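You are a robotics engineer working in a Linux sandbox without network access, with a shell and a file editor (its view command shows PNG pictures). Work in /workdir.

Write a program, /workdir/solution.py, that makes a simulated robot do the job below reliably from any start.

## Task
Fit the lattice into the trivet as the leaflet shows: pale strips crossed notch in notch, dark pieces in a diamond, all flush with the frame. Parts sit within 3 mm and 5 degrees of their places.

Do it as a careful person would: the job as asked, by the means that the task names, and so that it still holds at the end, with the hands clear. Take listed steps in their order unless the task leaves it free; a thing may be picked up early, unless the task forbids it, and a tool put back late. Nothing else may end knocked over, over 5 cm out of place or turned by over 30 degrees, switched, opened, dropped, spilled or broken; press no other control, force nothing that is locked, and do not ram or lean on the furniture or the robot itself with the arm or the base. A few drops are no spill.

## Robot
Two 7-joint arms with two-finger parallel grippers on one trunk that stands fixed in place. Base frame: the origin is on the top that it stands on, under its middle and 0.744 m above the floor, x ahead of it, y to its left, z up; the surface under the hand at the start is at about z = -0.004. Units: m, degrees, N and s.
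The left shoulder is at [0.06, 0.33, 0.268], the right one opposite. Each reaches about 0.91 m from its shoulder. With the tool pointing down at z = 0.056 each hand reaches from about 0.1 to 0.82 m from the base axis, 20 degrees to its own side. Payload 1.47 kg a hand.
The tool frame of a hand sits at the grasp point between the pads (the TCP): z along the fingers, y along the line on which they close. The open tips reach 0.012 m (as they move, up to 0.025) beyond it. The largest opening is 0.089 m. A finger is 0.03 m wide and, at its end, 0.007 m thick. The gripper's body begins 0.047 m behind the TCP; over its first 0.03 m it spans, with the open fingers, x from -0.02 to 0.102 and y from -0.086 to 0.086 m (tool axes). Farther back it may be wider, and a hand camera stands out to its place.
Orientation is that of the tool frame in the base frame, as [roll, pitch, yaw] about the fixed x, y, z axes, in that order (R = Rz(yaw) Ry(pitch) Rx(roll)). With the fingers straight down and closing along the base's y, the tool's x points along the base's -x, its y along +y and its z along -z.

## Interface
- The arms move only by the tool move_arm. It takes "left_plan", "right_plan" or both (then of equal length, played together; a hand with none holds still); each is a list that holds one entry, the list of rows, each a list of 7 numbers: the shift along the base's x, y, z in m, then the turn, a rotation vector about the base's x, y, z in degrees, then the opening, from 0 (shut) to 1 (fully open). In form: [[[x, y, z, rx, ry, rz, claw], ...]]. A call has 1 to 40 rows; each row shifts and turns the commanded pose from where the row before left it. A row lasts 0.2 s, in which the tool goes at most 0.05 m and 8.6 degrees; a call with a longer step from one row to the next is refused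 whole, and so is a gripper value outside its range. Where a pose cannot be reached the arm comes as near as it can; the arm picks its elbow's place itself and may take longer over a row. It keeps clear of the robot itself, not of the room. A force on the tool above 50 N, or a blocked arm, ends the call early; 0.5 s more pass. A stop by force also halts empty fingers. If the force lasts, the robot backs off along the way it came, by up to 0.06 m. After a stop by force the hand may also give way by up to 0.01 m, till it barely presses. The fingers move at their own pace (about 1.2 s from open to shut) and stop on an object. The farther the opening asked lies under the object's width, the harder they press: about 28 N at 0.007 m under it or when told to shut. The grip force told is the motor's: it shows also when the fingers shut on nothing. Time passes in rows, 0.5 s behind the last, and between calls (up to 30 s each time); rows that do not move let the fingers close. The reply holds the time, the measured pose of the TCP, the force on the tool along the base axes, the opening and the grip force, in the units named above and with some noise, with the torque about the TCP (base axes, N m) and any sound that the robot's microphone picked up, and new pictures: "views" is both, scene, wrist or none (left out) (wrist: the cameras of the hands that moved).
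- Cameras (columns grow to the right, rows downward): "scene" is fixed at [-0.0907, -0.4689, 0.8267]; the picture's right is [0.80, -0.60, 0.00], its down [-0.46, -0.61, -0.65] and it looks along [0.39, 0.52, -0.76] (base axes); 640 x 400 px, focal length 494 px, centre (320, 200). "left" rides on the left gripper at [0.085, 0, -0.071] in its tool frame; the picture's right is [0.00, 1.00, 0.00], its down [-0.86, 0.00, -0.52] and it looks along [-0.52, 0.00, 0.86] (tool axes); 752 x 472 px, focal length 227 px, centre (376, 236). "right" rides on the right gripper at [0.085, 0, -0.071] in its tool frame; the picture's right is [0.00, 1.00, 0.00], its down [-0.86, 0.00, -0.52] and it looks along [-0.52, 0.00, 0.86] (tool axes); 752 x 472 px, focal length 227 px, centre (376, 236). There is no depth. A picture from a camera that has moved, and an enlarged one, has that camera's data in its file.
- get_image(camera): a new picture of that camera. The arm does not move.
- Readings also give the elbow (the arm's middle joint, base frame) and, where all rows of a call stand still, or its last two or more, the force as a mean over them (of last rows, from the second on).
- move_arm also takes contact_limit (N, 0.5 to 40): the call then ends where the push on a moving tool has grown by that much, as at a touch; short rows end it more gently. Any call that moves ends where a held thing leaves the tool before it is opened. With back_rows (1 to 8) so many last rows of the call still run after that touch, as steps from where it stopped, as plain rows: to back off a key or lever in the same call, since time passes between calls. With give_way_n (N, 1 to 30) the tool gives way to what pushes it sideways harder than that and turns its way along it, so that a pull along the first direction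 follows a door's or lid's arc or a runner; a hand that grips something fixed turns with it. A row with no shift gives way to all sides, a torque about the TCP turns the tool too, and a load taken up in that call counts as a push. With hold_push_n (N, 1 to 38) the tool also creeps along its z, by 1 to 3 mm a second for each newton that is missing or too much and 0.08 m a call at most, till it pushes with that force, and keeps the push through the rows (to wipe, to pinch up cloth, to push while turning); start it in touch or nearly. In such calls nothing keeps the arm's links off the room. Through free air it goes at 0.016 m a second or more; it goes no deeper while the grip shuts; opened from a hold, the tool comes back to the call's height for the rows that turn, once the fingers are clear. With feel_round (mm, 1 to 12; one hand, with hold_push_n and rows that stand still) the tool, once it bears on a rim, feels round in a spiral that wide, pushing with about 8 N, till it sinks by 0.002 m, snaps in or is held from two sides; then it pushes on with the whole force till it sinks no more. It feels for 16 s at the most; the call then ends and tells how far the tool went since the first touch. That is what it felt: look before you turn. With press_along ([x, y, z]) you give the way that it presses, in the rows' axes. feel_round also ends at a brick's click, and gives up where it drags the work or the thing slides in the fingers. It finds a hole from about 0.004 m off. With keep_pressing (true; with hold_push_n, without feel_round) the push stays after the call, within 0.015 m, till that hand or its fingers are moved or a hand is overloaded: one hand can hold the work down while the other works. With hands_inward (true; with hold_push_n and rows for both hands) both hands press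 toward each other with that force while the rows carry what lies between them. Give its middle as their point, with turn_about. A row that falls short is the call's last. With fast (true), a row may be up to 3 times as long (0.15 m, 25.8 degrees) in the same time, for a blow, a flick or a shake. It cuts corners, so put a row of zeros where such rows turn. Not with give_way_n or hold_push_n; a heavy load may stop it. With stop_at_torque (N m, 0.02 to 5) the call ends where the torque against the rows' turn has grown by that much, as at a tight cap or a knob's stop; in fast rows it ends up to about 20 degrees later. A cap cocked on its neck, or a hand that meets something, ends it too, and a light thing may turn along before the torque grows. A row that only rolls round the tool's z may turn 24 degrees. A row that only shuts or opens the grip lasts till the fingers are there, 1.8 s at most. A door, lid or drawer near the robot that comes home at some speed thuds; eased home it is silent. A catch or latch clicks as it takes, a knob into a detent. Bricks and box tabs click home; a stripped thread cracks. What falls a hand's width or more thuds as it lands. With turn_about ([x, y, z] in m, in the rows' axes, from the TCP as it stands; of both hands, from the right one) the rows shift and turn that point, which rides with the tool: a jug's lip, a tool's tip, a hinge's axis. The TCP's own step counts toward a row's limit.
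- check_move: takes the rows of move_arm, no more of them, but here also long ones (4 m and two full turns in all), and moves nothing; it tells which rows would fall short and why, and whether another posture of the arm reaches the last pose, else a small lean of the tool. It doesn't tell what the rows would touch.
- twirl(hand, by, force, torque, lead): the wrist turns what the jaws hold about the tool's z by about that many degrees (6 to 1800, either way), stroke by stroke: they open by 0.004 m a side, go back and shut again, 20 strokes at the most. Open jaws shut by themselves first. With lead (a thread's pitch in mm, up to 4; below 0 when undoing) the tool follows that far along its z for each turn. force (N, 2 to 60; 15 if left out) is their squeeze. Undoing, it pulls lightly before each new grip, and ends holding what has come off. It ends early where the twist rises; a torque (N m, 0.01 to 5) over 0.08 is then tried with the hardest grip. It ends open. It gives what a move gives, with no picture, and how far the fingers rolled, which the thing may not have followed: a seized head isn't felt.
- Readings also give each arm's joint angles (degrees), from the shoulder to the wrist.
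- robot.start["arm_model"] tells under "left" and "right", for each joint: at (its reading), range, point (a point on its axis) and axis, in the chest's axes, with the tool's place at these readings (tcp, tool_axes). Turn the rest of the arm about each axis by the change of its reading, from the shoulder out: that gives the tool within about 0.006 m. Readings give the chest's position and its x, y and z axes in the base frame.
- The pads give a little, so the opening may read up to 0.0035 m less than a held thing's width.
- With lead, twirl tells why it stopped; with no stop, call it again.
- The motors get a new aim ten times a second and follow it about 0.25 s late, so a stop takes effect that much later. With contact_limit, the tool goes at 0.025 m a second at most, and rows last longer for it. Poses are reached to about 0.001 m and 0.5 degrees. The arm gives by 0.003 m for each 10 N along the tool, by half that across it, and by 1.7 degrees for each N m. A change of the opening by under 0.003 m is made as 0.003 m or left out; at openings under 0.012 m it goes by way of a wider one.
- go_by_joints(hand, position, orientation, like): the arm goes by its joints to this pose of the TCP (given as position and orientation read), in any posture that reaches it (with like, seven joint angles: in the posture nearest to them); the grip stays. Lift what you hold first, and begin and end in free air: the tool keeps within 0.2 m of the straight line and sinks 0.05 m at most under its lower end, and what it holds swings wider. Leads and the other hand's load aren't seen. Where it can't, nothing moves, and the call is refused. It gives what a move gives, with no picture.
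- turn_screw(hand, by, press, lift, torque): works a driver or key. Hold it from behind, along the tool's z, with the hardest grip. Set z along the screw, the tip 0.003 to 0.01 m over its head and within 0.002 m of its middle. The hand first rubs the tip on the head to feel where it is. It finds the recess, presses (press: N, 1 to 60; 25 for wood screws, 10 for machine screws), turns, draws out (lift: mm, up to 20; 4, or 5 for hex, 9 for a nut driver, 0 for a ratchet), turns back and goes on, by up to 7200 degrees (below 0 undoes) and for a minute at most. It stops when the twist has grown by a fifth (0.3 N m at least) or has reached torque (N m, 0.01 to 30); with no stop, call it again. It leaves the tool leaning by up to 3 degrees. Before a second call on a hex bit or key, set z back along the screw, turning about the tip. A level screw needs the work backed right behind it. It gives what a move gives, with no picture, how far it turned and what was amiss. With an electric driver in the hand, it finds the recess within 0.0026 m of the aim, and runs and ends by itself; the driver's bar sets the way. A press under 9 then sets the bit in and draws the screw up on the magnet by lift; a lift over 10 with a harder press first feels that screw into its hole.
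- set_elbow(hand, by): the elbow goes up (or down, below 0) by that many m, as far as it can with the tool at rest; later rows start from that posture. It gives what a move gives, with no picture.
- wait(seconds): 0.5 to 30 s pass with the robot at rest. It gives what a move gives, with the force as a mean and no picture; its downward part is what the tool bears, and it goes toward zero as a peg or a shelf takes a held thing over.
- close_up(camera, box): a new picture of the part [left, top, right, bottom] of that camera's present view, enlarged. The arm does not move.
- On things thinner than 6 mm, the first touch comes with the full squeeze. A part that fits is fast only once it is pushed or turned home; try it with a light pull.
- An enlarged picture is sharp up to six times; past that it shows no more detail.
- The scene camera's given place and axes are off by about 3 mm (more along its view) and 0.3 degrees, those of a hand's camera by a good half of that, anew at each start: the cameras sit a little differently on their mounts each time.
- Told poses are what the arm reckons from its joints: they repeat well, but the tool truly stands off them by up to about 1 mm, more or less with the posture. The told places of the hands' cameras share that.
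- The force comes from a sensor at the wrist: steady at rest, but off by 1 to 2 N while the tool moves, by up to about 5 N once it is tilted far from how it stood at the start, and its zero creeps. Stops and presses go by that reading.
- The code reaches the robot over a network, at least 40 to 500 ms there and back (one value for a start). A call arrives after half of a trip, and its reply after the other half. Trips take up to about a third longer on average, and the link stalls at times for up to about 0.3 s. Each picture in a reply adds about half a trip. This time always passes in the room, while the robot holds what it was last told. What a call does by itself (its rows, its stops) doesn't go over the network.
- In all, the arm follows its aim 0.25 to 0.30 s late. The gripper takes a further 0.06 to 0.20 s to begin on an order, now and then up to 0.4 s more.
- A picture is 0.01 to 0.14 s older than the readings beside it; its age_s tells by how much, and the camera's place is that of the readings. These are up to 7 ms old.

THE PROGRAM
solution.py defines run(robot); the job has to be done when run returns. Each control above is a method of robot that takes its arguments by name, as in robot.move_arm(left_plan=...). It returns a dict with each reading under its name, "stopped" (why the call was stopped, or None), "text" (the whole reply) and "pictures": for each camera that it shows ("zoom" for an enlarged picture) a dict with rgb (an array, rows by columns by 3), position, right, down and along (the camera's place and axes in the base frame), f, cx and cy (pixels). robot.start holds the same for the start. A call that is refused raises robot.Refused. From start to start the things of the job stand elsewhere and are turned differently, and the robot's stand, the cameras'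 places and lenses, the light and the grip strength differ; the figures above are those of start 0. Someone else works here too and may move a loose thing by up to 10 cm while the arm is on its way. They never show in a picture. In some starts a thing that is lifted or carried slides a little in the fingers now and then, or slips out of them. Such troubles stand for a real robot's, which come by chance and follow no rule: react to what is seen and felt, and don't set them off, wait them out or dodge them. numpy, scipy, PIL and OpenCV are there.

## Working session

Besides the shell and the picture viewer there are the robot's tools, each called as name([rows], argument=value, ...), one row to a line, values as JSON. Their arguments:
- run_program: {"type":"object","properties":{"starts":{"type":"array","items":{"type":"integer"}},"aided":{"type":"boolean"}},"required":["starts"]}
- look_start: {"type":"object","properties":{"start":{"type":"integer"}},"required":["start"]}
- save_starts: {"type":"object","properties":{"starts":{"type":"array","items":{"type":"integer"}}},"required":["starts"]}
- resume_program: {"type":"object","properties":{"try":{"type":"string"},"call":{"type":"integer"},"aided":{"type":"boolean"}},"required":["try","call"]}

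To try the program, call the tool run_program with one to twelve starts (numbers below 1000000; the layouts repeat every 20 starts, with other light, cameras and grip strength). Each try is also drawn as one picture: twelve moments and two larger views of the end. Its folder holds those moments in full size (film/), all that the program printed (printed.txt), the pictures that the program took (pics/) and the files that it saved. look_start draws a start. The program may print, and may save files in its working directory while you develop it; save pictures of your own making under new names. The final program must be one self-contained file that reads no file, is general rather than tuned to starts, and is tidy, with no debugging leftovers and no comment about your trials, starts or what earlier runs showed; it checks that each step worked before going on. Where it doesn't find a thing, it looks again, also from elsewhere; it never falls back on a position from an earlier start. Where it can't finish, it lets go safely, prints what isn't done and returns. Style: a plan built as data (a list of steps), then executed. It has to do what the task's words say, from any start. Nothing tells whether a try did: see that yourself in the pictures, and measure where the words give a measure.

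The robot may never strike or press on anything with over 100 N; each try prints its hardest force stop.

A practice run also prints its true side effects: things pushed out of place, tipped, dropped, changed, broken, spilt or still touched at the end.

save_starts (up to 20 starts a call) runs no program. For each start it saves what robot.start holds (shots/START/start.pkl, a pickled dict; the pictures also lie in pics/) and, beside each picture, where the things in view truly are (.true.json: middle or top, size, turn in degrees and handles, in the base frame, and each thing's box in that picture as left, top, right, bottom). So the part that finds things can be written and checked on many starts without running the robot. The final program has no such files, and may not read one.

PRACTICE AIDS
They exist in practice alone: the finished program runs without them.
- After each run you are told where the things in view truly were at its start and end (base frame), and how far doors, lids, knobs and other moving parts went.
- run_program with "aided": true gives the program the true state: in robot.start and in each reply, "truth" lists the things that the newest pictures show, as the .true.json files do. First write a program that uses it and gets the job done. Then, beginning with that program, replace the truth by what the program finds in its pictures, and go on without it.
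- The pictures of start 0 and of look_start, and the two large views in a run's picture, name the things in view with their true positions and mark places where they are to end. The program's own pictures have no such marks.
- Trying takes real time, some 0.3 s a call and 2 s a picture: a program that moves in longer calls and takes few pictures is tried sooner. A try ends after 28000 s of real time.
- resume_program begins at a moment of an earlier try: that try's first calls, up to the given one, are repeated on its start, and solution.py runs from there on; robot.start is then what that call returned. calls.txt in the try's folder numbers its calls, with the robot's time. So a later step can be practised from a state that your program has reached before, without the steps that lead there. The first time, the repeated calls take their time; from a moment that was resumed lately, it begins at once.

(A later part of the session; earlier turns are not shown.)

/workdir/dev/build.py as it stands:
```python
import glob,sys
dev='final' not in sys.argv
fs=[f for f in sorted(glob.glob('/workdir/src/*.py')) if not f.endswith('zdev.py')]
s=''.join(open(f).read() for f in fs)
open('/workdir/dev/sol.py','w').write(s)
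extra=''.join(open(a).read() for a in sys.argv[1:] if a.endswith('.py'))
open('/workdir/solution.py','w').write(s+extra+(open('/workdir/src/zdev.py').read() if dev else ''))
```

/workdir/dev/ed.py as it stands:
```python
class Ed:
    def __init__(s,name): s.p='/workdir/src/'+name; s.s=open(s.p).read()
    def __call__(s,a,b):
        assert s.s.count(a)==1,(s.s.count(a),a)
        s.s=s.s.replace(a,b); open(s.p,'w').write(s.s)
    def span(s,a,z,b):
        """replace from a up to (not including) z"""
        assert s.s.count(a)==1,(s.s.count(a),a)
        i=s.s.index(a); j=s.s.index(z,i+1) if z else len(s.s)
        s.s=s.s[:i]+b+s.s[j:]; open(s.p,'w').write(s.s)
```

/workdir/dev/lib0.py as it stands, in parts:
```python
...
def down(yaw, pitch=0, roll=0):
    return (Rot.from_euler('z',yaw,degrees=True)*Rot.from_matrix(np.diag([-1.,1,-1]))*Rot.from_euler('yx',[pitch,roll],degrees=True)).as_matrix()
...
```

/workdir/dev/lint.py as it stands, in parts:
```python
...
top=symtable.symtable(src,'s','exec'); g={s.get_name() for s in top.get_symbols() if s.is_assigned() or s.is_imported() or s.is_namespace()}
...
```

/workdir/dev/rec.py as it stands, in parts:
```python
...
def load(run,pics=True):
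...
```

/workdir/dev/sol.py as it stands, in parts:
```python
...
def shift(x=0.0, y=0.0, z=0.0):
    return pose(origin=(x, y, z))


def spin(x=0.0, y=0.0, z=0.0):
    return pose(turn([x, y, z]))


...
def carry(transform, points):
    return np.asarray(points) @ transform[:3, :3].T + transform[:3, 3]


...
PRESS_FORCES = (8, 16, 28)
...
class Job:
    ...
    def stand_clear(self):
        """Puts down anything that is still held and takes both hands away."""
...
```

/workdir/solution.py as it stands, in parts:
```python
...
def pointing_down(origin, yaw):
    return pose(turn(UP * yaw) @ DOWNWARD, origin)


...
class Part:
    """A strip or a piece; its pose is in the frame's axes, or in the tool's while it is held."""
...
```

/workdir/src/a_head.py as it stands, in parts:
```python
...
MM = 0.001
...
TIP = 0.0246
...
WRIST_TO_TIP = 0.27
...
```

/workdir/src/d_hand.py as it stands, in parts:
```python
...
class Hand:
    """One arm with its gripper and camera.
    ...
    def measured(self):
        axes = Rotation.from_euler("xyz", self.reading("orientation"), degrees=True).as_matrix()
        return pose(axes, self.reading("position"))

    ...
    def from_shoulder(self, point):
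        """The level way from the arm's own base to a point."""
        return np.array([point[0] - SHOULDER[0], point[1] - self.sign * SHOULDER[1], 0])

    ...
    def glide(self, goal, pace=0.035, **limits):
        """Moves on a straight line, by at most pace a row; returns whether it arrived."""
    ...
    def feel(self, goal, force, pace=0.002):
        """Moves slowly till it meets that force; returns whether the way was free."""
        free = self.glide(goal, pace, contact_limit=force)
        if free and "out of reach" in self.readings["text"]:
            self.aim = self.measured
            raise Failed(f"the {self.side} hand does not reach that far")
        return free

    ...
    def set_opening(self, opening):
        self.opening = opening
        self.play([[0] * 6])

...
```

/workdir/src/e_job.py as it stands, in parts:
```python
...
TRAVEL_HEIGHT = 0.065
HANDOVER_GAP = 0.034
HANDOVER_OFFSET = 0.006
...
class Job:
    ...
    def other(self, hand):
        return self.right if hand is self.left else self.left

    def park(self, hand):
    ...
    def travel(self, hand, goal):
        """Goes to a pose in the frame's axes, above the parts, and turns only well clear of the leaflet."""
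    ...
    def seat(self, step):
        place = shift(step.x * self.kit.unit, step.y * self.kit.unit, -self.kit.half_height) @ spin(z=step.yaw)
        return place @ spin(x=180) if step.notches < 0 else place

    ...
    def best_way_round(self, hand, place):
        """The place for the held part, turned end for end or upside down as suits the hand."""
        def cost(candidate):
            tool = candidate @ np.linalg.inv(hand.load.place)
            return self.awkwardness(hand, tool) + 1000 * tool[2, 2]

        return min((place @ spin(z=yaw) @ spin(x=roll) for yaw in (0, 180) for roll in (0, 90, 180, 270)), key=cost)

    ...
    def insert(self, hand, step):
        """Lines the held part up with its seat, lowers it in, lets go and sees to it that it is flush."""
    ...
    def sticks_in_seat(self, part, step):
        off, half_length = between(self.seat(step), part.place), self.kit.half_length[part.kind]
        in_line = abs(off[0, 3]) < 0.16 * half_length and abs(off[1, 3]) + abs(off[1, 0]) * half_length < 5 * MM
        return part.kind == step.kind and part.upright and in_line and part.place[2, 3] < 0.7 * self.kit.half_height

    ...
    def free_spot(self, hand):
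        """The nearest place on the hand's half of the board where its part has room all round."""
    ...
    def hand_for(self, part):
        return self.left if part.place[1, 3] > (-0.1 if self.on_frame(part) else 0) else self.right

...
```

```bash
cd /workdir && cat > /tmp/edit4.py <<'EOF'
import sys; sys.path.insert(0,'/workdir/dev')
from ed import Ed
e=Ed('e_job.py')
e("HANDOVER_GAP = 0.034\nHANDOVER_OFFSET = 0.006\n","HANDOVER_GAP = 0.041\n")
e('''        reach = HANDOVER_GAP - HANDOVER_OFFSET if part.kind == "piece" else HANDOVER_GAP + 0.008
''','''        reach = min(HANDOVER_GAP, kit.half_length[part.kind] - 2 * MM)
''')
e('''        aside = np.sign(np.linalg.inv(held)[0, 3]) * -HANDOVER_OFFSET * (kind == "piece")
''','''        held_at = np.linalg.inv(held)[0, 3]
        aside = held_at - math.copysign(HANDOVER_GAP, held_at)
''')
e('''        place = self.best_way_round(hand, self.free_spot(hand))
        tool = place @ spin(x=lean) @ np.linalg.inv(hand.load.place)
''','''        place = self.best_way_round(hand, self.free_spot(hand))
        tool = min((place @ spin(x=side * lean) @ np.linalg.inv(hand.load.place) for side in (-1, 1)),
                   key=lambda tool: hand.stretch(hand.frame @ tool))
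''')
d=Ed('d_hand.py')
d("    def within_reach(self, tool):",'''    def stretch(self, tool):
        """How far the wrist is from the middle of its reach."""
        return abs(np.linalg.norm(self.from_shoulder(carry(tool, (0, 0, TIP - WRIST_TO_TIP)))) - EASY_REACH)

    def within_reach(self, tool):''')
Ed('a_head.py')("INNER_REACH = 0.205\n","INNER_REACH = 0.205\nEASY_REACH = 0.36\n")
EOF
python3 /tmp/edit4.py; python3 dev/calls.py 033_start54 517 519 | cut -c1-150; python3 dev/calls.py 033_start58 475 477 | cut -c1-150
cat > /tmp/x_bench.py <<'EOF'

def run(robot):
    robot.start = dict(robot.wait(seconds=0.5))
    robot.start['pictures'] = {'right': robot.get_image(camera='right')['pictures']['right']}
    hand = Hand(robot, 'right'); top = hand.measured; rng = np.random.default_rng(0)
    for name, opening, yaw, side, force in (('shut', 0, 0, 0, 8), ('open crossed', 0.004, 30, 0, 8), ('open one finger', 0.002, 0, 0.0042, 8), ('shut crossed', 0, 30, 0, 8), ('shut 4N', 0, 0, 0, 4), ('shut one finger', 0, 0, 0.0035, 8), ('shut', 0, 0, 0, 8)):
        hand.set_opening(0.012); hand.set_opening(opening); res = ''; zs = []
        for i in range(16):
            spot = top @ spin(z=yaw) @ shift(*(rng.normal(0, 0.0003, 2) * (i > 0) + [0, side]))
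            hand.glide(spot); a = hand.readings['stopped'] or ''
            hand.feel(shift(z=-0.034) @ spot, force); b = hand.readings['stopped'] or ''
            zs.append(hand.measured[2, 3] - top[2, 3] + 0.022)
            hand.glide(spot); c = hand.readings['stopped'] or ''
            res += ''.join('[' + s.split('limit at ')[1][:3] + ']' for s in (a, b, c) if 'limit at' in s) or '.'
        print('BENCH', name, res, round(hand.width, 4), (np.percentile(zs, [0, 50, 100]) * 1e3).round(1))
EOF
python3 dev/build.py /tmp/x_bench.py && python3 dev/lint.py
```

```text
517 r 1 d [-0.4, 0.7, 2.1] [0.1, -0.1, 0.3] cl None t 940.3 [0.3721, -0.0044, 0.0797] [-179.8, 0.0, 45.5] w 0.0 [-0.9, -0.5, 0.4] j7 11.5  
518 r 17 d [-0.0, 0.2, -33.9] [-0.0, -0.0, -0.0] cl 8 t 943.8 [0.3728, -0.003, 0.0581] [-179.8, 0.0, 45.5] w 0.0 [-0.4, -0.5, 1.9] j7 14.5 stopped in 
519 r 1 d [-0.8, -0.4, 22.0] [-0.2, -0.2, -0.1] cl None t 944.8 [0.3717, -0.004, 0.0799] [-179.8, -0.1, 45.5] w 0.0 [-1.0, -0.5, 0.1] j7 11.5  
475 r 1 d [0.3, 0.4, 1.9] [0.0, -0.0, -0.1] cl None t 818.5 [0.2571, 0.0433, 0.0802] [180.0, -0.1, 46.2] w 0.0 [-0.4, -0.5, 0.8] j7 31.1  
476 r 18 d [-0.1, -0.0, -34.2] [-0.0, 0.0, -0.0] cl 8 t 822.1 [0.2565, 0.0439, 0.0571] [-180.0, 0.1, 45.8] w 0.0 [-1.1, -0.6, 1.2] j7 36.2 stopped in 
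477 r 1 d [-0.0, -0.7, 22.3] [0.1, -0.1, 0.2] cl None t 823.1 [0.2569, 0.0431, 0.0798] [179.9, -0.2, 45.9] w 0.0 [-0.9, -0.6, 1.4] j7 31.2  
```

resume_program(try="033_start54", call=517)

```text
start 54: the program ran to its end; ended at 1578 s after 352 calls; force stops 1, the hardest at 50 N; side effects: none; picture: runs/034_start54/film.png
truly, at the start (base frame, m): notched strip middle [0.345, 0.247, 0.021], turned 0.0 degrees; notched strip middle [0.344, 0.349, 0.021], turned 0.0 degrees; notched strip middle [0.345, 0.281, 0.021], turned 0.0 degrees; notched strip middle [0.344, 0.383, 0.021], turned 0.0 degrees; notched strip middle [0.344, 0.315, 0.021], turned 0.0 degrees; notched strip middle [0.344, 0.417, 0.021], turned 0.0 degrees; pointed piece middle [0.346, -0.065, 0.019], turned 27.0 degrees; pointed piece middle [0.451, -0.081, 0.019], turned 18.0 degrees; pointed piece middle [0.341, -0.276, 0.019], turned -130.0 degrees; pointed piece middle [0.304, -0.244, 0.021], turned 0.0 degrees; pointed piece middle [0.403, -0.118, 0.021], turned 0.0 degrees; pointed piece middle [0.403, -0.16, 0.021], turned 0.0 degrees; pointed piece middle [0.438, -0.311, 0.019], turned 54.0 degrees; pointed piece middle [0.29, -0.281, 0.019], turned -60.0 degrees; lattice frame middle [0.346, 0.072, 0.021], turned -90.0 degrees; blue jig board middle [0.346, 0.072, 0.009], turned -90.0 degrees
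truly, at the end (base frame, m): notched strip middle [0.347, 0.072, 0.024], turned -90.0 degrees; notched strip middle [0.397, 0.072, 0.024], turned -90.0 degrees; notched strip middle [0.297, 0.071, 0.024], turned -90.0 degrees; notched strip middle [0.347, 0.022, 0.024], turned 0.0 degrees; notched strip middle [0.347, 0.122, 0.024], turned 0.0 degrees; notched strip middle [0.347, 0.072, 0.024], turned 0.0 degrees; pointed piece middle [0.347, -0.065, 0.019], turned 27.0 degrees; pointed piece middle [0.422, 0.097, 0.024], turned 135.0 degrees; pointed piece middle [0.422, 0.048, 0.024], turned -134.0 degrees; pointed piece middle [0.272, 0.096, 0.024], turned 45.0 degrees; pointed piece middle [0.371, 0.147, 0.024], turned 136.0 degrees; pointed piece middle [0.321, 0.146, 0.024], turned 45.0 degrees; pointed piece middle [0.439, -0.311, 0.019], turned 54.0 degrees; pointed piece middle [0.372, -0.003, 0.024], turned 45.0 degrees; lattice frame middle [0.347, 0.072, 0.021], turned -90.0 degrees; blue jig board middle [0.347, 0.072, 0.009], turned -90.0 degrees
truly, parts that move: veneer press platen slides from 0 (shut) to 50 (open) mm: 0 at the start, 0 to 0 on the way, 0 at the end
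```

resume_program(try="033_start58", call=475)

```text
start 58: the program ran to its end; ended at 1436 s after 352 calls; force stops 0; side effects: none; picture: runs/035_start58/film.png
truly, at the start (base frame, m): notched strip middle [0.326, 0.19, 0.02], turned 1.0 degrees; notched strip middle [0.324, 0.288, 0.02], turned 1.0 degrees; notched strip middle [0.325, 0.223, 0.02], turned 1.0 degrees; notched strip middle [0.323, 0.321, 0.02], turned 1.0 degrees; notched strip middle [0.324, 0.255, 0.02], turned 1.0 degrees; notched strip middle [0.323, 0.354, 0.02], turned 1.0 degrees; pointed piece middle [0.433, -0.134, 0.018], turned -100.0 degrees; pointed piece middle [0.375, -0.12, 0.018], turned 171.0 degrees; pointed piece middle [0.326, -0.359, 0.018], turned -171.0 degrees; pointed piece middle [0.466, -0.302, 0.018], turned 92.0 degrees; pointed piece middle [0.385, -0.161, 0.02], turned 1.0 degrees; pointed piece middle [0.386, -0.202, 0.02], turned 1.0 degrees; pointed piece middle [0.299, -0.328, 0.018], turned -11.0 degrees; pointed piece middle [0.41, -0.352, 0.018], turned -122.0 degrees; lattice frame middle [0.329, 0.021, 0.021], turned -89.0 degrees; blue jig board middle [0.329, 0.021, 0.009], turned -89.0 degrees
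truly, at the end (base frame, m): notched strip middle [0.33, 0.021, 0.023], turned -89.0 degrees; notched strip middle [0.378, 0.022, 0.023], turned -89.0 degrees; notched strip middle [0.281, 0.02, 0.023], turned -89.0 degrees; notched strip middle [0.331, -0.028, 0.023], turned 1.0 degrees; notched strip middle [0.329, 0.069, 0.023], turned 1.0 degrees; notched strip middle [0.33, 0.021, 0.023], turned 1.0 degrees; pointed piece middle [0.304, 0.093, 0.023], turned -134.0 degrees; pointed piece middle [0.401, 0.046, 0.023], turned -44.0 degrees; pointed piece middle [0.326, -0.359, 0.018], turned -171.0 degrees; pointed piece middle [0.466, -0.301, 0.018], turned 92.0 degrees; pointed piece middle [0.352, 0.094, 0.023], turned 136.0 degrees; pointed piece middle [0.257, 0.044, 0.023], turned 46.0 degrees; pointed piece middle [0.3, -0.328, 0.018], turned -11.0 degrees; pointed piece middle [0.41, -0.352, 0.018], turned -122.0 degrees; lattice frame middle [0.329, 0.021, 0.021], turned -89.0 degrees; blue jig board middle [0.329, 0.021, 0.009], turned -89.0 degrees
```

```bash
cd /workdir && grep -H "BENCH\|Error" runs/03[45]*/out.txt | cut -c6-170
```

```text
034_start54/out.txt:[52] BENCH shut ................ 0.0 [0.1 0.4 0.5]
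034_start54/out.txt:[102] BENCH open crossed ................ 0.004 [0.3 0.7 1.1]
034_start54/out.txt:[152] BENCH open one finger ................ 0.0022 [0.6 0.7 0.8]
034_start54/out.txt:[202] BENCH shut crossed ................ 0.0 [0.2 0.4 0.5]
034_start54/out.txt:[252] BENCH shut 4N ................ 0.0 [0.2 0.3 0.6]
034_start54/out.txt:[302] BENCH shut one finger ................ 0.0 [0.1 0.4 0.6]
034_start54/out.txt:[352] BENCH shut ............[50 ]... 0.0 [0.2 0.3 0.5]
035_start58/out.txt:[52] BENCH shut ................ 0.0 [-1.1 -1.  -0.8]
035_start58/out.txt:[102] BENCH open crossed ................ 0.0048 [-1.1 -0.7 -0.2]
035_start58/out.txt:[152] BENCH open one finger ................ 0.0019 [-0.8 -0.7 -0.4]
035_start58/out.txt:[202] BENCH shut crossed ................ 0.0 [-1.  -0.9 -0.8]
035_start58/out.txt:[252] BENCH shut 4N ................ 0.0 [-1.1 -1.  -0.6]
035_start58/out.txt:[302] BENCH shut one finger ................ 0.0 [-1.2 -0.9 -0.8]
035_start58/out.txt:[352] BENCH shut ................ 0.0 [-1.1 -1.  -0.8]
```

```bash
cd /workdir && cat > /tmp/x_bench.py <<'EOF'

def run(robot):
    robot.start = dict(robot.wait(seconds=0.5))
    robot.start['pictures'] = {'right': robot.get_image(camera='right')['pictures']['right']}
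    hand = Hand(robot, 'right'); top = shift(z=-0.017) @ hand.measured; rng = np.random.default_rng(1); tally = {}
    for block in range(8):
      for name, opening, yaw, side, force in (('shut', 0, 0, 0, 8), ('open one finger', 0.002, 0, 0.0042, 8), ('shut 3N', 0, 0, 0, 3)):
        hand.set_opening(0.012); hand.set_opening(opening); res = tally.setdefault(name, [0, []])
        for i in range(50):
            spot = top @ spin(z=yaw) @ shift(*(rng.normal(0, 0.0003, 3) + [0, side, 0]))
            hand.glide(spot); a = hand.readings['stopped'] or ''
            hand.feel(shift(z=-0.016) @ spot, force); b = hand.readings['stopped'] or ''
            res[0] += 1; res[1] += [(k, s.split('row ')[1][:2], s.split('limit at ')[1][:3]) for k, s in (('up', a), ('down', b)) if 'limit at' in s]
        hand.glide(top)
      print('BENCH', tally)
EOF
python3 dev/build.py /tmp/x_bench.py
```

```text
(no output)
```

resume_program(try="033_start54", call=517)

```text
start 54: the program ran to its end; ended at 4339 s after 2474 calls; force stops 2, the hardest at 50 N; side effects: none; picture: runs/036_start54/film.png
truly, at the start (base frame, m): notched strip middle [0.345, 0.247, 0.021], turned 0.0 degrees; notched strip middle [0.344, 0.349, 0.021], turned 0.0 degrees; notched strip middle [0.345, 0.281, 0.021], turned 0.0 degrees; notched strip middle [0.344, 0.383, 0.021], turned 0.0 degrees; notched strip middle [0.344, 0.315, 0.021], turned 0.0 degrees; notched strip middle [0.344, 0.417, 0.021], turned 0.0 degrees; pointed piece middle [0.346, -0.065, 0.019], turned 27.0 degrees; pointed piece middle [0.451, -0.081, 0.019], turned 18.0 degrees; pointed piece middle [0.341, -0.276, 0.019], turned -130.0 degrees; pointed piece middle [0.304, -0.244, 0.021],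 turned 0.0 degrees; pointed piece middle [0.403, -0.118, 0.021], turned 0.0 degrees; pointed piece middle [0.403, -0.16, 0.021], turned 0.0 degrees; pointed piece middle [0.438, -0.311, 0.019], turned 54.0 degrees; pointed piece middle [0.29, -0.281, 0.019], turned -60.0 degrees; lattice frame middle [0.346, 0.072, 0.021], turned -90.0 degrees; blue jig board middle [0.346, 0.072, 0.009], turned -90.0 degrees
truly, at the end (base frame, m): notched strip middle [0.348, 0.073, 0.024], turned -90.0 degrees; notched strip middle [0.398, 0.074, 0.024], turned -90.0 degrees; notched strip middle [0.298, 0.073, 0.024], turned -89.0 degrees; notched strip middle [0.348, 0.023, 0.024], turned 0.0 degrees; notched strip middle [0.347, 0.123, 0.024], turned 1.0 degrees; notched strip middle [0.348, 0.073, 0.024], turned 1.0 degrees; pointed piece middle [0.348, -0.064, 0.019], turned 27.0 degrees; pointed piece middle [0.423, 0.099, 0.024], turned 135.0 degrees; pointed piece middle [0.423, 0.049, 0.024], turned -135.0 degrees; pointed piece middle [0.273, 0.097, 0.024], turned 45.0 degrees; pointed piece middle [0.373, 0.148, 0.024], turned 135.0 degrees; pointed piece middle [0.322, 0.148, 0.024], turned 46.0 degrees; pointed piece middle [0.44, -0.31, 0.019], turned 54.0 degrees; pointed piece middle [0.374, -0.001, 0.024], turned 45.0 degrees; lattice frame middle [0.348, 0.073, 0.021], turned -90.0 degrees; blue jig board middle [0.347, 0.073, 0.009], turned -90.0 degrees
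```

```bash
cd /workdir; tail -1 runs/036*/out.txt
```

```text
[2474] BENCH {'shut': [400, [('down', '5 ', '50 '), ('down', '5 ', '50 ')]], 'open one finger': [400, []], 'shut 3N': [400, []]}
```

```bash
cd /workdir && cat > /tmp/edit5.py <<'EOF'
import sys; sys.path.insert(0,'/workdir/dev')
from ed import Ed
e=Ed('e_job.py')
e("PRESS_FORCES = (8, 16, 28)\n","LIGHT_PRESSES = (3, 8)\nFIRM_PRESSES = (3, 8, 16, 28)\n")
e('PRESS_FORCES if step.kind == "strip" else PRESS_FORCES[:1]','FIRM_PRESSES if step.kind == "strip" else LIGHT_PRESSES')
e("hand.frame, PRESS_FORCES)","hand.frame, FIRM_PRESSES)")
e("        free = hand.feel(goal, 10)\n        print('lowered', free,","        hand.feel(goal, 10)\n        print('lowered',")
e('''f"({trouble})")
    job.stand_clear()''','''f"({trouble})")
    finally:
        job.stand_clear()''')
EOF
python3 /tmp/edit5.py
python3 - <<'EOF'
p='/workdir/dev/build.py'; s=open(p).read()
s=s.replace("open('/workdir/dev/sol.py'","if not dev: s=''.join(l for l in s.splitlines(True) if not l.lstrip().startswith(\"print('\"))\nopen('/workdir/dev/sol.py'",1)
open(p,'w').write(s)
EOF
python3 dev/build.py final && python3 dev/lint.py && python3 -m py_compile solution.py && grep -n "print(\|open(\|#" solution.py | cut -c1-140; wc -l solution.py; python3 -m pyflakes solution.py 2>&1 | head -3; ls runs/033_start58/film | head -20
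```

```text
23:# The kit's proportions in mm. Its actual size is measured on the frame.
39:# The gripper, in m and tool axes.
61:# ---------------------------------------------------------------- poses and shapes
292:# ---------------------------------------------------------------- pictures
487:# ---------------------------------------------------------------- the kit and its loose parts
685:# ---------------------------------------------------------------- parts that have fallen
809:# ---------------------------------------------------------------- a hand
986:# ---------------------------------------------------------------- the job
1305:    def bring_into_open(self, hand, part, grip):
1535:            self.bring_into_open(hand, part, grip)
1581:        print("Not done:", ", ".join(step.name for step in plan if step not in job.done), f"({trouble})")
1583 solution.py
python3.13: No module named pyflakes
00_0s.png
01_43s.png
02_71s.png
03_116s.png
04_170s.png
05_237s.png
06_298s.png
07_412s.png
08_566s.png
09_745s.png
10_828s.png
11_948s.png
```

```bash
cd /workdir && cat > /tmp/edit6.py <<'EOF'
import sys; sys.path.insert(0,'/workdir/dev')
from ed import Ed
e=Ed('e_job.py')
e('''        hand = self.hand_for(Part(step.kind, self.seat(step)))
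        self.park(self.other(hand))
        self.travel(hand, pointing_down((*self.seat(step)[:2, 3], TRAVEL_HEIGHT), hand.sign * 135))
''','''        above = (*self.seat(step)[:2, 3], TRAVEL_HEIGHT)
        hand = self.left if carry(self.left.frame, above)[1] > 0 else self.right
        self.park(self.other(hand))
        self.travel(hand, pointing_down(above, hand.sign * 135))
''')
e('''    def hand_for(self, part):
''','''    def hand_for(self, part):
        """Each hand serves its own half; the left one, whose half empties first, also clears the frame."""
''')
e('''    def park(self, hand):
''','''    def park(self, hand):
        """Takes a hand out to its own side, clear of the board."""
''')
e('''    def sticks_in_seat(self, part, step):
''','''    def sticks_in_seat(self, part, step):
        """Whether a part stands in the step's seat, at least part of the way down."""
''')
Ed('a_head.py')('''camera sees it, and lowered under a force limit. The parts go in in the leaflet's order.
''','''camera sees it, lowered under a force limit and felt to be flush. The parts go in in the
leaflet's order. One that lies flat is stood up by passing it from hand to hand, and one
that was moved or has slipped is looked for again.
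''')
EOF
python3 /tmp/edit6.py; python3 dev/build.py final && python3 dev/lint.py && python3 -m py_compile solution.py && md5sum solution.py && cp solution.py /tmp/final_1.py
```

```text
72cec33605e97979c56acf3f405545cd  solution.py
```

run_program(starts=[60,61,62,63,64,65,66,67,68,69])

```text
start 60: the program ran to its end; ended at 802 s after 511 calls; force stops 0; side effects: none; picture: runs/037_start60/film.png
truly, at the start (base frame, m): notched strip middle [0.307, 0.185, 0.019], turned 1.0 degrees; notched strip middle [0.305, 0.281, 0.019], turned 1.0 degrees; notched strip middle [0.306, 0.217, 0.019], turned 1.0 degrees; notched strip middle [0.304, 0.314, 0.019], turned 1.0 degrees; notched strip middle [0.306, 0.249, 0.019], turned 1.0 degrees; notched strip middle [0.303, 0.346, 0.019], turned 1.0 degrees; pointed piece middle [0.273, -0.16, 0.019], turned 1.0 degrees; pointed piece middle [0.238, -0.126, 0.017], turned -1.0 degrees; pointed piece middle [0.314, -0.218, 0.017], turned -79.0 degrees; pointed piece middle [0.319, -0.325, 0.017], turned 156.0 degrees; pointed piece middle [0.421, -0.111, 0.017], turned -174.0 degrees; pointed piece middle [0.42, -0.187, 0.017], turned -144.0 degrees; pointed piece middle [0.369, -0.237, 0.019], turned 1.0 degrees; pointed piece middle [0.461, -0.284, 0.017], turned -24.0 degrees; lattice trivet leaflet middle [0.592, 0.001, 0.129], turned -87.0 degrees; lattice frame middle [0.311, 0.02, 0.019], turned -89.0 degrees
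truly, at the end (base frame, m): notched strip middle [0.359, 0.021, 0.022], turned -89.0 degrees; notched strip middle [0.313, -0.027, 0.022], turned 1.0 degrees; notched strip middle [0.312, 0.02, 0.022], turned -89.0 degrees; notched strip middle [0.312, 0.02, 0.022], turned 1.0 degrees; notched strip middle [0.265, 0.019, 0.022], turned -89.0 degrees; notched strip middle [0.311, 0.067, 0.022], turned 1.0 degrees; pointed piece middle [0.242, -0.006, 0.022], turned 136.0 degrees; pointed piece middle [0.382, 0.045, 0.022], turned 136.0 degrees; pointed piece middle [0.24, 0.042, 0.022], turned -134.0 degrees; pointed piece middle [0.337, -0.05, 0.022], turned -133.0 degrees; pointed piece middle [0.29, -0.052, 0.022], turned -44.0 degrees; pointed piece middle [0.334, 0.091, 0.022], turned -44.0 degrees; pointed piece middle [0.286, 0.09, 0.022], turned 46.0 degrees; pointed piece middle [0.383, -0.002, 0.022], turned 46.0 degrees

start 61: the program ran to its end; ended at 609 s after 361 calls; force stops 0; side effects: none; picture: runs/037_start61/film.png
truly, at the start (base frame, m): notched strip middle [0.336, 0.171, 0.02], turned -6.0 degrees; notched strip middle [0.346, 0.266, 0.02], turned -6.0 degrees; notched strip middle [0.33, 0.142, 0.018], turned 180.0 degrees; notched strip middle [0.349, 0.297, 0.02], turned -6.0 degrees; notched strip middle [0.342, 0.234, 0.02], turned -6.0 degrees; notched strip middle [0.352, 0.329, 0.02], turned -6.0 degrees; pointed piece middle [0.255, -0.13, 0.018], turned 165.0 degrees; pointed piece middle [0.421, -0.218, 0.018], turned 103.0 degrees; pointed piece middle [0.412, -0.32, 0.018], turned 49.0 degrees; pointed piece middle [0.422, -0.271, 0.018], turned -172.0 degrees; pointed piece middle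 [0.307, -0.161, 0.018], turned -105.0 degrees; pointed piece middle [0.435, -0.152, 0.018], turned 111.0 degrees; pointed piece middle [0.225, -0.356, 0.018], turned 71.0 degrees; pointed piece middle [0.343, -0.372, 0.018], turned 149.0 degrees; lattice frame middle [0.319, 0.008, 0.02], turned -96.0 degrees; blue jig board middle [0.319, 0.008, 0.009], turned -96.0 degrees
truly, at the end (base frame, m): notched strip middle [0.32, 0.008, 0.023], turned -96.0 degrees; notched strip middle [0.315, -0.039, 0.023], turned -6.0 degrees; notched strip middle [0.366, 0.003, 0.023], turned 84.0 degrees; notched strip middle [0.32, 0.008, 0.023], turned -6.0 degrees; notched strip middle [0.274, 0.013, 0.023], turned -96.0 degrees; notched strip middle [0.325, 0.055, 0.023], turned -6.0 degrees; pointed piece middle [0.35, 0.075, 0.023], turned -51.0 degrees; pointed piece middle [0.253, 0.039, 0.023], turned 39.0 degrees; pointed piece middle [0.29, -0.059, 0.023], turned -51.0 degrees; pointed piece middle [0.248, -0.009, 0.023], turned -51.0 degrees; pointed piece middle [0.392, 0.024, 0.023], turned -51.0 degrees; pointed piece middle [0.304, 0.08, 0.023], turned 40.0 degrees; pointed piece middle [0.336, -0.064, 0.023], turned 39.0 degrees; pointed piece middle [0.387, -0.022, 0.023], turned -141.0 degrees

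start 62: the program ran to its end; ended at 578 s after 358 calls; force stops 0; side effects: none; picture: runs/037_start62/film.png
truly, at the start (base frame, m): notched strip middle [0.39, 0.16, 0.017], turned 2.0 degrees; notched strip middle [0.344, 0.253, 0.018], turned 2.0 degrees; notched strip middle [0.27, 0.121, 0.016], turned 4.0 degrees; notched strip middle [0.343, 0.284, 0.018], turned 2.0 degrees; notched strip middle [0.345, 0.221, 0.018], turned 2.0 degrees; notched strip middle [0.342, 0.316, 0.018], turned 2.0 degrees; pointed piece middle [0.388, -0.135, 0.016], turned -179.0 degrees; pointed piece middle [0.452, -0.203, 0.016], turned -12.0 degrees; pointed piece middle [0.494, -0.323, 0.016], turned 162.0 degrees; pointed piece middle [0.347, -0.345, 0.016], turned 171.0 degrees; pointed piece middle [0.368, -0.199, 0.016], turned -81.0 degrees; pointed piece middle [0.487, 0.002, 0.016], turned -79.0 degrees; pointed piece middle [0.412, -0.36, 0.016], turned 119.0 degrees; pointed piece middle [0.489, -0.253, 0.016], turned 179.0 degrees; lattice frame middle [0.353, -0.003, 0.018], turned -88.0 degrees; blue jig board middle [0.353, -0.003, 0.007], turned -88.0 degrees
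truly, at the end (base frame, m): notched strip middle [0.4, -0.001, 0.02], turned -88.0 degrees; notched strip middle [0.355, -0.05, 0.02], turned 2.0 degrees; notched strip middle [0.307, -0.005, 0.02], turned -88.0 degrees; notched strip middle [0.353, -0.003, 0.02], turned 2.0 degrees; notched strip middle [0.353, -0.003, 0.02], turned -88.0 degrees; notched strip middle [0.352, 0.043, 0.02], turned 2.0 degrees; pointed piece middle [0.422, 0.022, 0.02], turned 137.0 degrees; pointed piece middle [0.328, 0.065, 0.02], turned 47.0 degrees; pointed piece middle [0.379, -0.072, 0.02], turned -133.0 degrees; pointed piece middle [0.424, -0.024, 0.02], turned -133.0 degrees; pointed piece middle [0.283, 0.017, 0.02], turned -134.0 degrees; pointed piece middle [0.374, 0.067, 0.02], turned -43.0 degrees; pointed piece middle [0.333, -0.073, 0.02], turned 137.0 degrees; pointed piece middle [0.285, -0.028, 0.02], turned -43.0 degrees

start 63: the program ran to its end; ended at 653 s after 366 calls; force stops 0; side effects: none; picture: runs/037_start63/film.png
truly, at the start (base frame, m): notched strip middle [0.356, 0.197, 0.022], turned 6.0 degrees; notched strip middle [0.345, 0.296, 0.022], turned 6.0 degrees; notched strip middle [0.353, 0.23, 0.022], turned 6.0 degrees; notched strip middle [0.342, 0.329, 0.022], turned 6.0 degrees; notched strip middle [0.349, 0.263, 0.022], turned 6.0 degrees; notched strip middle [0.338, 0.361, 0.022], turned 6.0 degrees; pointed piece middle [0.517, -0.153, 0.02], turned 108.0 degrees; pointed piece middle [0.316, -0.144, 0.02], turned 126.0 degrees; pointed piece middle [0.471, -0.338, 0.02], turned 166.0 degrees; pointed piece middle [0.392, -0.293, 0.02], turned 111.0 degrees; pointed piece middle [0.385, -0.118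, 0.02], turned -38.0 degrees; pointed piece middle [0.473, -0.146, 0.02], turned 92.0 degrees; pointed piece middle [0.428, -0.199, 0.02], turned -76.0 degrees; pointed piece middle [0.488, -0.232, 0.02], turned -100.0 degrees; lattice frame middle [0.375, 0.029, 0.022], turned -84.0 degrees; lattice trivet leaflet middle [0.662, 0.061, 0.131], turned -84.0 degrees
truly, at the end (base frame, m): notched strip middle [0.424, 0.034, 0.025], turned -84.0 degrees; notched strip middle [0.381, -0.02, 0.025], turned 6.0 degrees; notched strip middle [0.375, 0.029, 0.025], turned -84.0 degrees; notched strip middle [0.375, 0.029, 0.025], turned 6.0 degrees; notched strip middle [0.327, 0.023, 0.025], turned -84.0 degrees; notched strip middle [0.37, 0.077, 0.025], turned 6.0 degrees; pointed piece middle [0.45, 0.012, 0.025], turned 51.0 degrees; pointed piece middle [0.343, 0.098, 0.025], turned 52.0 degrees; pointed piece middle [0.359, -0.046, 0.025], turned 141.0 degrees; pointed piece middle [0.305, -0.003, 0.025], turned -39.0 degrees; pointed piece middle [0.445, 0.061, 0.025], turned -38.0 degrees; pointed piece middle [0.392, 0.104, 0.025], turned 142.0 degrees; pointed piece middle [0.3, 0.045, 0.025], turned -129.0 degrees; pointed piece middle [0.408, -0.041, 0.025], turned -129.0 degrees

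start 64: the program ran to its end; ended at 996 s after 561 calls; force stops 0; side effects: none; picture: runs/037_start64/film.png
truly, at the start (base frame, m): notched strip middle [0.355, 0.236, 0.019], turned 6.0 degrees; notched strip middle [0.344, 0.338, 0.019], turned 6.0 degrees; notched strip middle [0.351, 0.27, 0.019], turned 6.0 degrees; notched strip middle [0.34, 0.371, 0.019], turned 6.0 degrees; notched strip middle [0.348, 0.304, 0.019], turned 6.0 degrees; notched strip middle [0.336, 0.405, 0.019], turned 6.0 degrees; pointed piece middle [0.492, -0.124, 0.01], turned 55.0 degrees; pointed piece middle [0.314, -0.156, 0.015], turned -5.0 degrees; pointed piece middle [0.472, -0.312, 0.017], turned 22.0 degrees; pointed piece middle [0.535, -0.256, 0.017], turned -125.0 degrees; pointed piece middle [0.528, -0.14, 0.01], turned 38.0 degrees; pointed piece middle [0.455, -0.162, 0.019], turned 6.0 degrees; pointed piece middle [0.384, -0.331, 0.017], turned -70.0 degrees; pointed piece middle [0.444, -0.248, 0.019], turned 7.0 degrees; lattice frame middle [0.374, 0.062, 0.02], turned -84.0 degrees; blue jig board middle [0.374, 0.062, 0.007], turned -84.0 degrees
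truly, at the end (base frame, m):

start 65: the program ran to its end; ended at 642 s after 358 calls; force stops 0; side effects: none; picture: runs/037_start65/film.png
truly, at the start (base frame, m): notched strip middle [0.334, 0.275, 0.015], turned 3.0 degrees; notched strip middle [0.329, 0.374, 0.015], turned 3.0 degrees; notched strip middle [0.366, 0.245, 0.013], turned -177.0 degrees; notched strip middle [0.328, 0.406, 0.015], turned 3.0 degrees; notched strip middle [0.331, 0.341, 0.015], turned 3.0 degrees; notched strip middle [0.326, 0.439, 0.015], turned 3.0 degrees; pointed piece middle [0.307, -0.078, 0.015], turned 3.0 degrees; pointed piece middle [0.309, -0.119, 0.015], turned 3.0 degrees; pointed piece middle [0.31, -0.159, 0.015], turned 3.0 degrees; pointed piece middle [0.303, -0.232, 0.013], turned 144.0 degrees; pointed piece middle [0.403, -0.036, 0.013], turned 167.0 degrees; pointed piece middle [0.32, -0.023, 0.013], turned -178.0 degrees; pointed piece middle [0.324, -0.281, 0.013], turned 9.0 degrees; pointed piece middle [0.472, -0.242, 0.013], turned 66.0 degrees; lattice trivet leaflet middle [0.624, 0.123, 0.124], turned -87.0 degrees; lattice frame middle [0.342, 0.107, 0.015], turned -87.0 degrees
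truly, at the end (base frame, m): notched strip middle [0.342, 0.107, 0.018], turned -87.0 degrees; notched strip middle [0.344, 0.059, 0.018], turned 3.0 degrees; notched strip middle [0.391, 0.109, 0.018], turned 93.0 degrees; notched strip middle [0.342, 0.107, 0.018], turned 3.0 degrees; notched strip middle [0.294, 0.105, 0.018], turned -87.0 degrees; notched strip middle [0.34, 0.155, 0.018], turned 3.0 degrees; pointed piece middle [0.363, 0.18, 0.018], turned 138.0 degrees; pointed piece middle [0.315, 0.178, 0.018], turned 48.0 degrees; pointed piece middle [0.269, 0.128, 0.018], turned 48.0 degrees; pointed piece middle [0.37, 0.035, 0.018], turned -133.0 degrees; pointed piece middle [0.413, 0.134, 0.018], turned -42.0 degrees; pointed piece middle [0.271, 0.08, 0.018], turned -42.0 degrees; pointed piece middle [0.416, 0.086, 0.018], turned 48.0 degrees; pointed piece middle [0.321, 0.034, 0.018], turned 138.0 degrees; lattice frame middle [0.342, 0.107, 0.015], turned -87.0 degrees; veneer press platen middle [0.458, -0.799, 0.184], slid to 0.0 (shut 0.0, open 0.05)
truly, parts that move: veneer press platen slides from 0 (shut) to 50 (open) mm: 0 at the start, 0 to 0 on the way, 0 at the end

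start 66: the program ran to its end; ended at 542 s after 355 calls; force stops 0; side effects: none; picture: runs/037_start66/film.png
truly, at the start (base frame, m): notched strip middle [0.399, 0.171, 0.02], turned -5.0 degrees; notched strip middle [0.408, 0.267, 0.02], turned -5.0 degrees; notched strip middle [0.402, 0.203, 0.02], turned -5.0 degrees; notched strip middle [0.411, 0.3, 0.02], turned -5.0 degrees; notched strip middle [0.405, 0.235, 0.02], turned -5.0 degrees; notched strip middle [0.414, 0.332, 0.02], turned -5.0 degrees; pointed piece middle [0.384, -0.157, 0.018], turned -147.0 degrees; pointed piece middle [0.3, -0.146, 0.018], turned 176.0 degrees; pointed piece middle [0.314, -0.329, 0.018], turned -175.0 degrees; pointed piece middle [0.314, -0.292, 0.02], turned -5.0 degrees; pointed piece middle [0.492, -0.145, 0.018], turned 168.0 degrees; pointed piece middle [0.375, -0.212, 0.018], turned -165.0 degrees; pointed piece middle [0.452, -0.265, 0.018], turned 113.0 degrees; pointed piece middle [0.317, -0.374, 0.018], turned 65.0 degrees; lattice frame middle [0.384, 0.004, 0.02], turned -95.0 degrees; blue jig board middle [0.384, 0.004, 0.008], turned -95.0 degrees
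truly, at the end (base frame, m): notched strip middle [0.432, 0.0, 0.023], turned -95.0 degrees; notched strip middle [0.38, -0.044, 0.023], turned -5.0 degrees; notched strip middle [0.385, 0.004, 0.023], turned -95.0 degrees; notched strip middle [0.385, 0.004, 0.023], turned -5.0 degrees; notched strip middle [0.337, 0.008, 0.023], turned -95.0 degrees; notched strip middle [0.389, 0.052, 0.023], turned -5.0 degrees; pointed piece middle [0.458, 0.022, 0.023], turned -50.0 degrees; pointed piece middle [0.414, 0.073, 0.023], turned -51.0 degrees; pointed piece middle [0.354, -0.065, 0.023], turned -50.0 degrees; pointed piece middle [0.315, 0.034, 0.023], turned 40.0 degrees; pointed piece middle [0.312, -0.013, 0.023], turned 129.0 degrees; pointed piece middle [0.367, 0.078, 0.023], turned -140.0 degrees; pointed piece middle [0.454, -0.026, 0.023], turned -140.0 degrees; pointed piece middle [0.402, -0.07, 0.023], turned 40.0 degrees

start 67: the program ran to its end; ended at 649 s after 389 calls; force stops 0; side effects: none; picture: runs/037_start67/film.png
truly, at the start (base frame, m): notched strip middle [0.37, 0.086, 0.019], turned -2.0 degrees; notched strip middle [0.374, 0.185, 0.019], turned -2.0 degrees; notched strip middle [0.371, 0.119, 0.019], turned -2.0 degrees; notched strip middle [0.376, 0.218, 0.019], turned -2.0 degrees; notched strip middle [0.373, 0.152, 0.019], turned -2.0 degrees; notched strip middle [0.377, 0.25, 0.019], turned -2.0 degrees; pointed piece middle [0.364, -0.235, 0.017], turned -130.0 degrees; pointed piece middle [0.31, -0.304, 0.019], turned -2.0 degrees; pointed piece middle [0.448, -0.319, 0.017], turned -17.0 degrees; pointed piece middle [0.476, -0.385, 0.017], turned 140.0 degrees; pointed piece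 middle [0.465, -0.235, 0.017], turned 137.0 degrees; pointed piece middle [0.281, -0.228, 0.017], turned 93.0 degrees; pointed piece middle [0.297, -0.428, 0.017], turned -5.0 degrees; pointed piece middle [0.364, -0.342, 0.017], turned -31.0 degrees; lattice trivet leaflet middle [0.648, -0.099, 0.128], turned -93.0 degrees; lattice frame middle [0.363, -0.082, 0.019], turned -92.0 degrees
truly, at the end (base frame, m): notched strip middle [0.411, -0.085, 0.022], turned -93.0 degrees; notched strip middle [0.361, -0.131, 0.022], turned -2.0 degrees; notched strip middle [0.363, -0.083, 0.022], turned -92.0 degrees; notched strip middle [0.363, -0.083, 0.022], turned -2.0 degrees; notched strip middle [0.315, -0.081, 0.022], turned -92.0 degrees; notched strip middle [0.366, -0.035, 0.022], turned -2.0 degrees; pointed piece middle [0.437, -0.062, 0.022], turned 132.0 degrees; pointed piece middle [0.39, -0.012, 0.022], turned 133.0 degrees; pointed piece middle [0.292, -0.055, 0.022], turned 42.0 degrees; pointed piece middle [0.384, -0.156, 0.022], turned -138.0 degrees; pointed piece middle [0.29, -0.104, 0.022], turned -48.0 degrees; pointed piece middle [0.342, -0.01, 0.022], turned 43.0 degrees; pointed piece middle [0.336, -0.154, 0.022], turned -47.0 degrees; pointed piece middle [0.434, -0.11, 0.022], turned 42.0 degrees; lattice frame middle [0.363, -0.083, 0.019], turned -92.0 degrees; blue jig board middle [0.363, -0.082, 0.007], turned -92.0 degrees

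start 68: the program ran to its end; ended at 1077 s after 682 calls; force stops 0; side effects: none; picture: runs/037_start68/film.png
truly, at the start (base frame, m): notched strip middle [0.466, 0.1, 0.021], turned -175.0 degrees; notched strip middle [0.406, 0.235, 0.023], turned -7.0 degrees; notched strip middle [0.398, 0.169, 0.023], turned -7.0 degrees; notched strip middle [0.41, 0.267, 0.023], turned -7.0 degrees; notched strip middle [0.402, 0.202, 0.023], turned -7.0 degrees; notched strip middle [0.414, 0.3, 0.023], turned -7.0 degrees; pointed piece middle [0.287, -0.164, 0.021], turned 147.0 degrees; pointed piece middle [0.303, -0.248, 0.023], turned -7.0 degrees; pointed piece middle [0.358, -0.374, 0.021], turned 143.0 degrees; pointed piece middle [0.29, -0.386, 0.021], turned -28.0 degrees; pointed piece middle [0.469, -0.204, 0.021], turned -50.0 degrees; pointed piece middle [0.401, -0.178, 0.021], turned -146.0 degrees; pointed piece middle [0.468, -0.371, 0.021], turned 2.0 degrees; pointed piece middle [0.41, -0.386, 0.021], turned 103.0 degrees; lattice frame middle [0.374, -0.031, 0.024], turned -97.0 degrees; blue jig board middle [0.374, -0.031, 0.012], turned -97.0 degrees
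truly, at the end (base frame, m): notched strip middle [0.326, -0.025, 0.026], turned 83.0 degrees; notched strip middle [0.368, -0.079, 0.026], turned -7.0 degrees; notched strip middle [0.422, -0.037, 0.026], turned -97.0 degrees; notched strip middle [0.374, -0.031, 0.026], turned -7.0 degrees; notched strip middle [0.374, -0.031, 0.026], turned -97.0 degrees; notched strip middle [0.38, 0.016, 0.026], turned -7.0 degrees; pointed piece middle [0.389, -0.106, 0.026], turned -142.0 degrees; pointed piece middle [0.341, -0.1, 0.026], turned -52.0 degrees; pointed piece middle [0.305, 0.001, 0.026], turned -143.0 degrees; pointed piece middle [0.443, -0.064, 0.026], turned 38.0 degrees; pointed piece middle [0.406, 0.037, 0.026], turned 127.0 degrees; pointed piece middle [0.449, -0.016, 0.026], turned -52.0 degrees; pointed piece middle [0.359, 0.043, 0.026], turned 38.0 degrees; pointed piece middle [0.299, -0.046, 0.026], turned -52.0 degrees

start 69: the program ran to its end; ended at 717 s after 435 calls; force stops 0; side effects: none; picture: runs/037_start69/film.png
truly, at the start (base frame, m): notched strip middle [0.387, 0.169, 0.015], turned -2.0 degrees; notched strip middle [0.391, 0.269, 0.015], turned -2.0 degrees; notched strip middle [0.388, 0.202, 0.015], turned -2.0 degrees; notched strip middle [0.392, 0.302, 0.015], turned -2.0 degrees; notched strip middle [0.39, 0.236, 0.015], turned -2.0 degrees; notched strip middle [0.393, 0.336, 0.015], turned -2.0 degrees; pointed piece middle [0.366, -0.171, 0.013], turned 83.0 degrees; pointed piece middle [0.495, -0.158, 0.013], turned 165.0 degrees; pointed piece middle [0.487, -0.27, 0.013], turned 10.0 degrees; pointed piece middle [0.327, -0.31, 0.015], turned -2.0 degrees; pointed piece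 middle [0.429, -0.19, 0.015], turned -2.0 degrees; pointed piece middle [0.428, -0.231, 0.015], turned -2.0 degrees; pointed piece middle [0.391, -0.363, 0.013], turned 38.0 degrees; pointed piece middle [0.466, -0.339, 0.013], turned 175.0 degrees; lattice frame middle [0.382, -0.002, 0.015], turned -92.0 degrees; blue jig board middle [0.382, -0.002, 0.003], turned -92.0 degrees
truly, at the end (base frame, m): notched strip middle [0.431, -0.004, 0.017], turned -92.0 degrees; notched strip middle [0.381, -0.051, 0.017], turned -2.0 degrees; notched strip middle [0.382, -0.002, 0.017], turned -92.0 degrees; notched strip middle [0.382, -0.002, 0.017], turned -2.0 degrees; notched strip middle [0.333, 0.0, 0.017], turned -92.0 degrees; notched strip middle [0.384, 0.047, 0.017], turned -2.0 degrees; pointed piece middle [0.409, 0.071, 0.017], turned 133.0 degrees; pointed piece middle [0.308, -0.023, 0.017], turned 134.0 degrees; pointed piece middle [0.31, 0.025, 0.017], turned 43.0 degrees; pointed piece middle [0.454, -0.029, 0.017], turned 43.0 degrees; pointed piece middle [0.456, 0.02, 0.017], turned -47.0 degrees; pointed piece middle [0.36, 0.072, 0.017], turned 43.0 degrees; pointed piece middle [0.356, -0.075, 0.017], turned -47.0 degrees; pointed piece middle [0.404, -0.076, 0.017], turned -137.0 degrees
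```

```bash
cd /workdir; wc -c runs/037_*/printed.txt | tail -11; cat runs/037_*/printed.txt | sort | uniq -c | head -5
cat > dev/check.py <<'EOF'
"""stdin: start: 14 x (x y z yaw) in mm/deg, strips first -> worst offset from the ideal pattern"""
import sys,numpy as np
from scipy.optimize import linear_sum_assignment as lsa
ideal=[(x,0,90) for x in (-48,0,48)]+[(0,y,0) for y in (-48,0,48)]+[(sx*a,sy*b,-45*sx*sy) for a,b in ((72.1,24),(24,72.1)) for sx in (-1,1) for sy in (-1,1)]
I=np.array(ideal,float); zi=I[:,0]+1j*I[:,1]
for line in sys.stdin:
    name,rest=line.split(':'); P=np.array(rest.replace(',',' ').split(),float).reshape(14,4); z=P[:,0]+1j*P[:,1]; z-=z.mean()
    yaw=np.median((P[:6,3]+45)%90-45); dy=lambda a:(a+90)%180-90
    r,c=lsa(abs(z[:,None]*np.exp(-1j*np.radians(yaw))-zi)+abs(dy(P[:,3:]-yaw-I[:,2])))
    k=(z*zi[c].conj()).sum()/(abs(zi)**2).sum()
    print(name,'size %.3f worst %.1f mm %.1f deg, height spread %d mm'%(abs(k),abs(z-k*zi[c]).max(),abs(dy(P[:,3]-np.degrees(np.angle(k))-I[c,2])).max(),np.ptp(P[:,2])))
EOF
python3 dev/check.py <<'EOF'
60: 359 21 22 -89,313 -27 22 1,312 20 22 -89,312 20 22 1,265 19 22 -89,311 67 22 1,242 -6 22 136,382 45 22 136,240 42 22 -134,337 -50 22 -133,290 -52 22 -44,334 91 22 -44,286 90 22 46,383 -2 22 46
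61: 320 8 23 -96,315 -39 23 -6,366 3 23 84,320 8 23 -6,274 13 23 -96,325 55 23 -6,350 75 23 -51,253 39 23 39,290 -59 23 -51,248 -9 23 -51,392 24 23 -51,304 80 23 40,336 -64 23 39,387 -22 23 -141
62: 400 -1 20 -88,355 -50 20 2,307 -5 20 -88,353 -3 20 2,353 -3 20 -88,352 43 20 2,422 22 20 137,328 65 20 47,379 -72 20 -133,424 -24 20 -133,283 17 20 -134,374 67 20 -43,333 -73 20 137,285 -28 20 -43
63: 424 34 25 -84,381 -20 25 6,375 29 25 -84,375 29 25 6,327 23 25 -84,370 77 25 6,450 12 25 51,343 98 25 52,359 -46 25 141,305 -3 25 -39,445 61 25 -38,392 104 25 142,300 45 25 -129,408 -41 25 -129
65: 342 107 18 -87,344 59 18 3,391 109 18 93,342 107 18 3,294 105 18 -87,340 155 18 3,363 180 18 138,315 178 18 48,269 128 18 48,370 35 18 -133,413 134 18 -42,271 80 18 -42,416 86 18 48,321 34 18 138
66: 432 0 23 -95,380 -44 23 -5,385 4 23 -95,385 4 23 -5,337 8 23 -95,389 52 23 -5,458 22 23 -50,414 73 23 -51,354 -65 23 -50,315 34 23 40,312 -13 23 129,367 78 23 -140,454 -26 23 -140,402 -70 23 40
67: 411 -85 22 -93,361 -131 22 -2,363 -83 22 -92,363 -83 22 -2,315 -81 22 -92,366 -35 22 -2,437 -62 22 132,390 -12 22 133,292 -55 22 42,384 -156 22 -138,290 -104 22 -48,342 -10 22 43,336 -154 22 -47,434 -110 22 42
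68: 326 -25 26 83,368 -79 26 -7,422 -37 26 -97,374 -31 26 -7,374 -31 26 -97,380 16 26 -7,389 -106 26 -142,341 -100 26 -52,305 1 26 -143,443 -64 26 38,406 37 26 127,449 -16 26 -52,359 43 26 38,299 -46 26 -52
69: 431 -4 17 -92,381 -51 17 -2,382 -2 17 -92,382 -2 17 -2,333 0 17 -92,384 47 17 -2,409 71 17 133,308 -23 17 134,310 25 17 43,454 -29 17 43,456 20 17 -47,360 72 17 43,356 -75 17 -47,404 -76 17 -137
EOF
ls runs/037_start68/pics | wc -l
```

```text
0 runs/037_start60/printed.txt
0 runs/037_start61/printed.txt
0 runs/037_start62/printed.txt
0 runs/037_start63/printed.txt
0 runs/037_start64/printed.txt
0 runs/037_start65/printed.txt
0 runs/037_start66/printed.txt
0 runs/037_start67/printed.txt
0 runs/037_start68/printed.txt
0 runs/037_start69/printed.txt
0 total
60 size 0.982 worst 0.6 mm 0.6 deg, height spread 0 mm
61 size 0.970 worst 1.0 mm 0.8 deg, height spread 0 mm
62 size 0.963 worst 0.8 mm 1.0 deg, height spread 0 mm
63 size 1.012 worst 0.7 mm 0.8 deg, height spread 0 mm
65 size 1.004 worst 0.9 mm 0.5 deg, height spread 0 mm
66 size 0.995 worst 1.0 mm 1.0 deg, height spread 0 mm
67 size 1.002 worst 0.7 mm 0.5 deg, height spread 0 mm
68 size 1.002 worst 0.8 mm 1.0 deg, height spread 0 mm
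69 size 1.017 worst 1.0 mm 1.0 deg, height spread 0 mm
352
```

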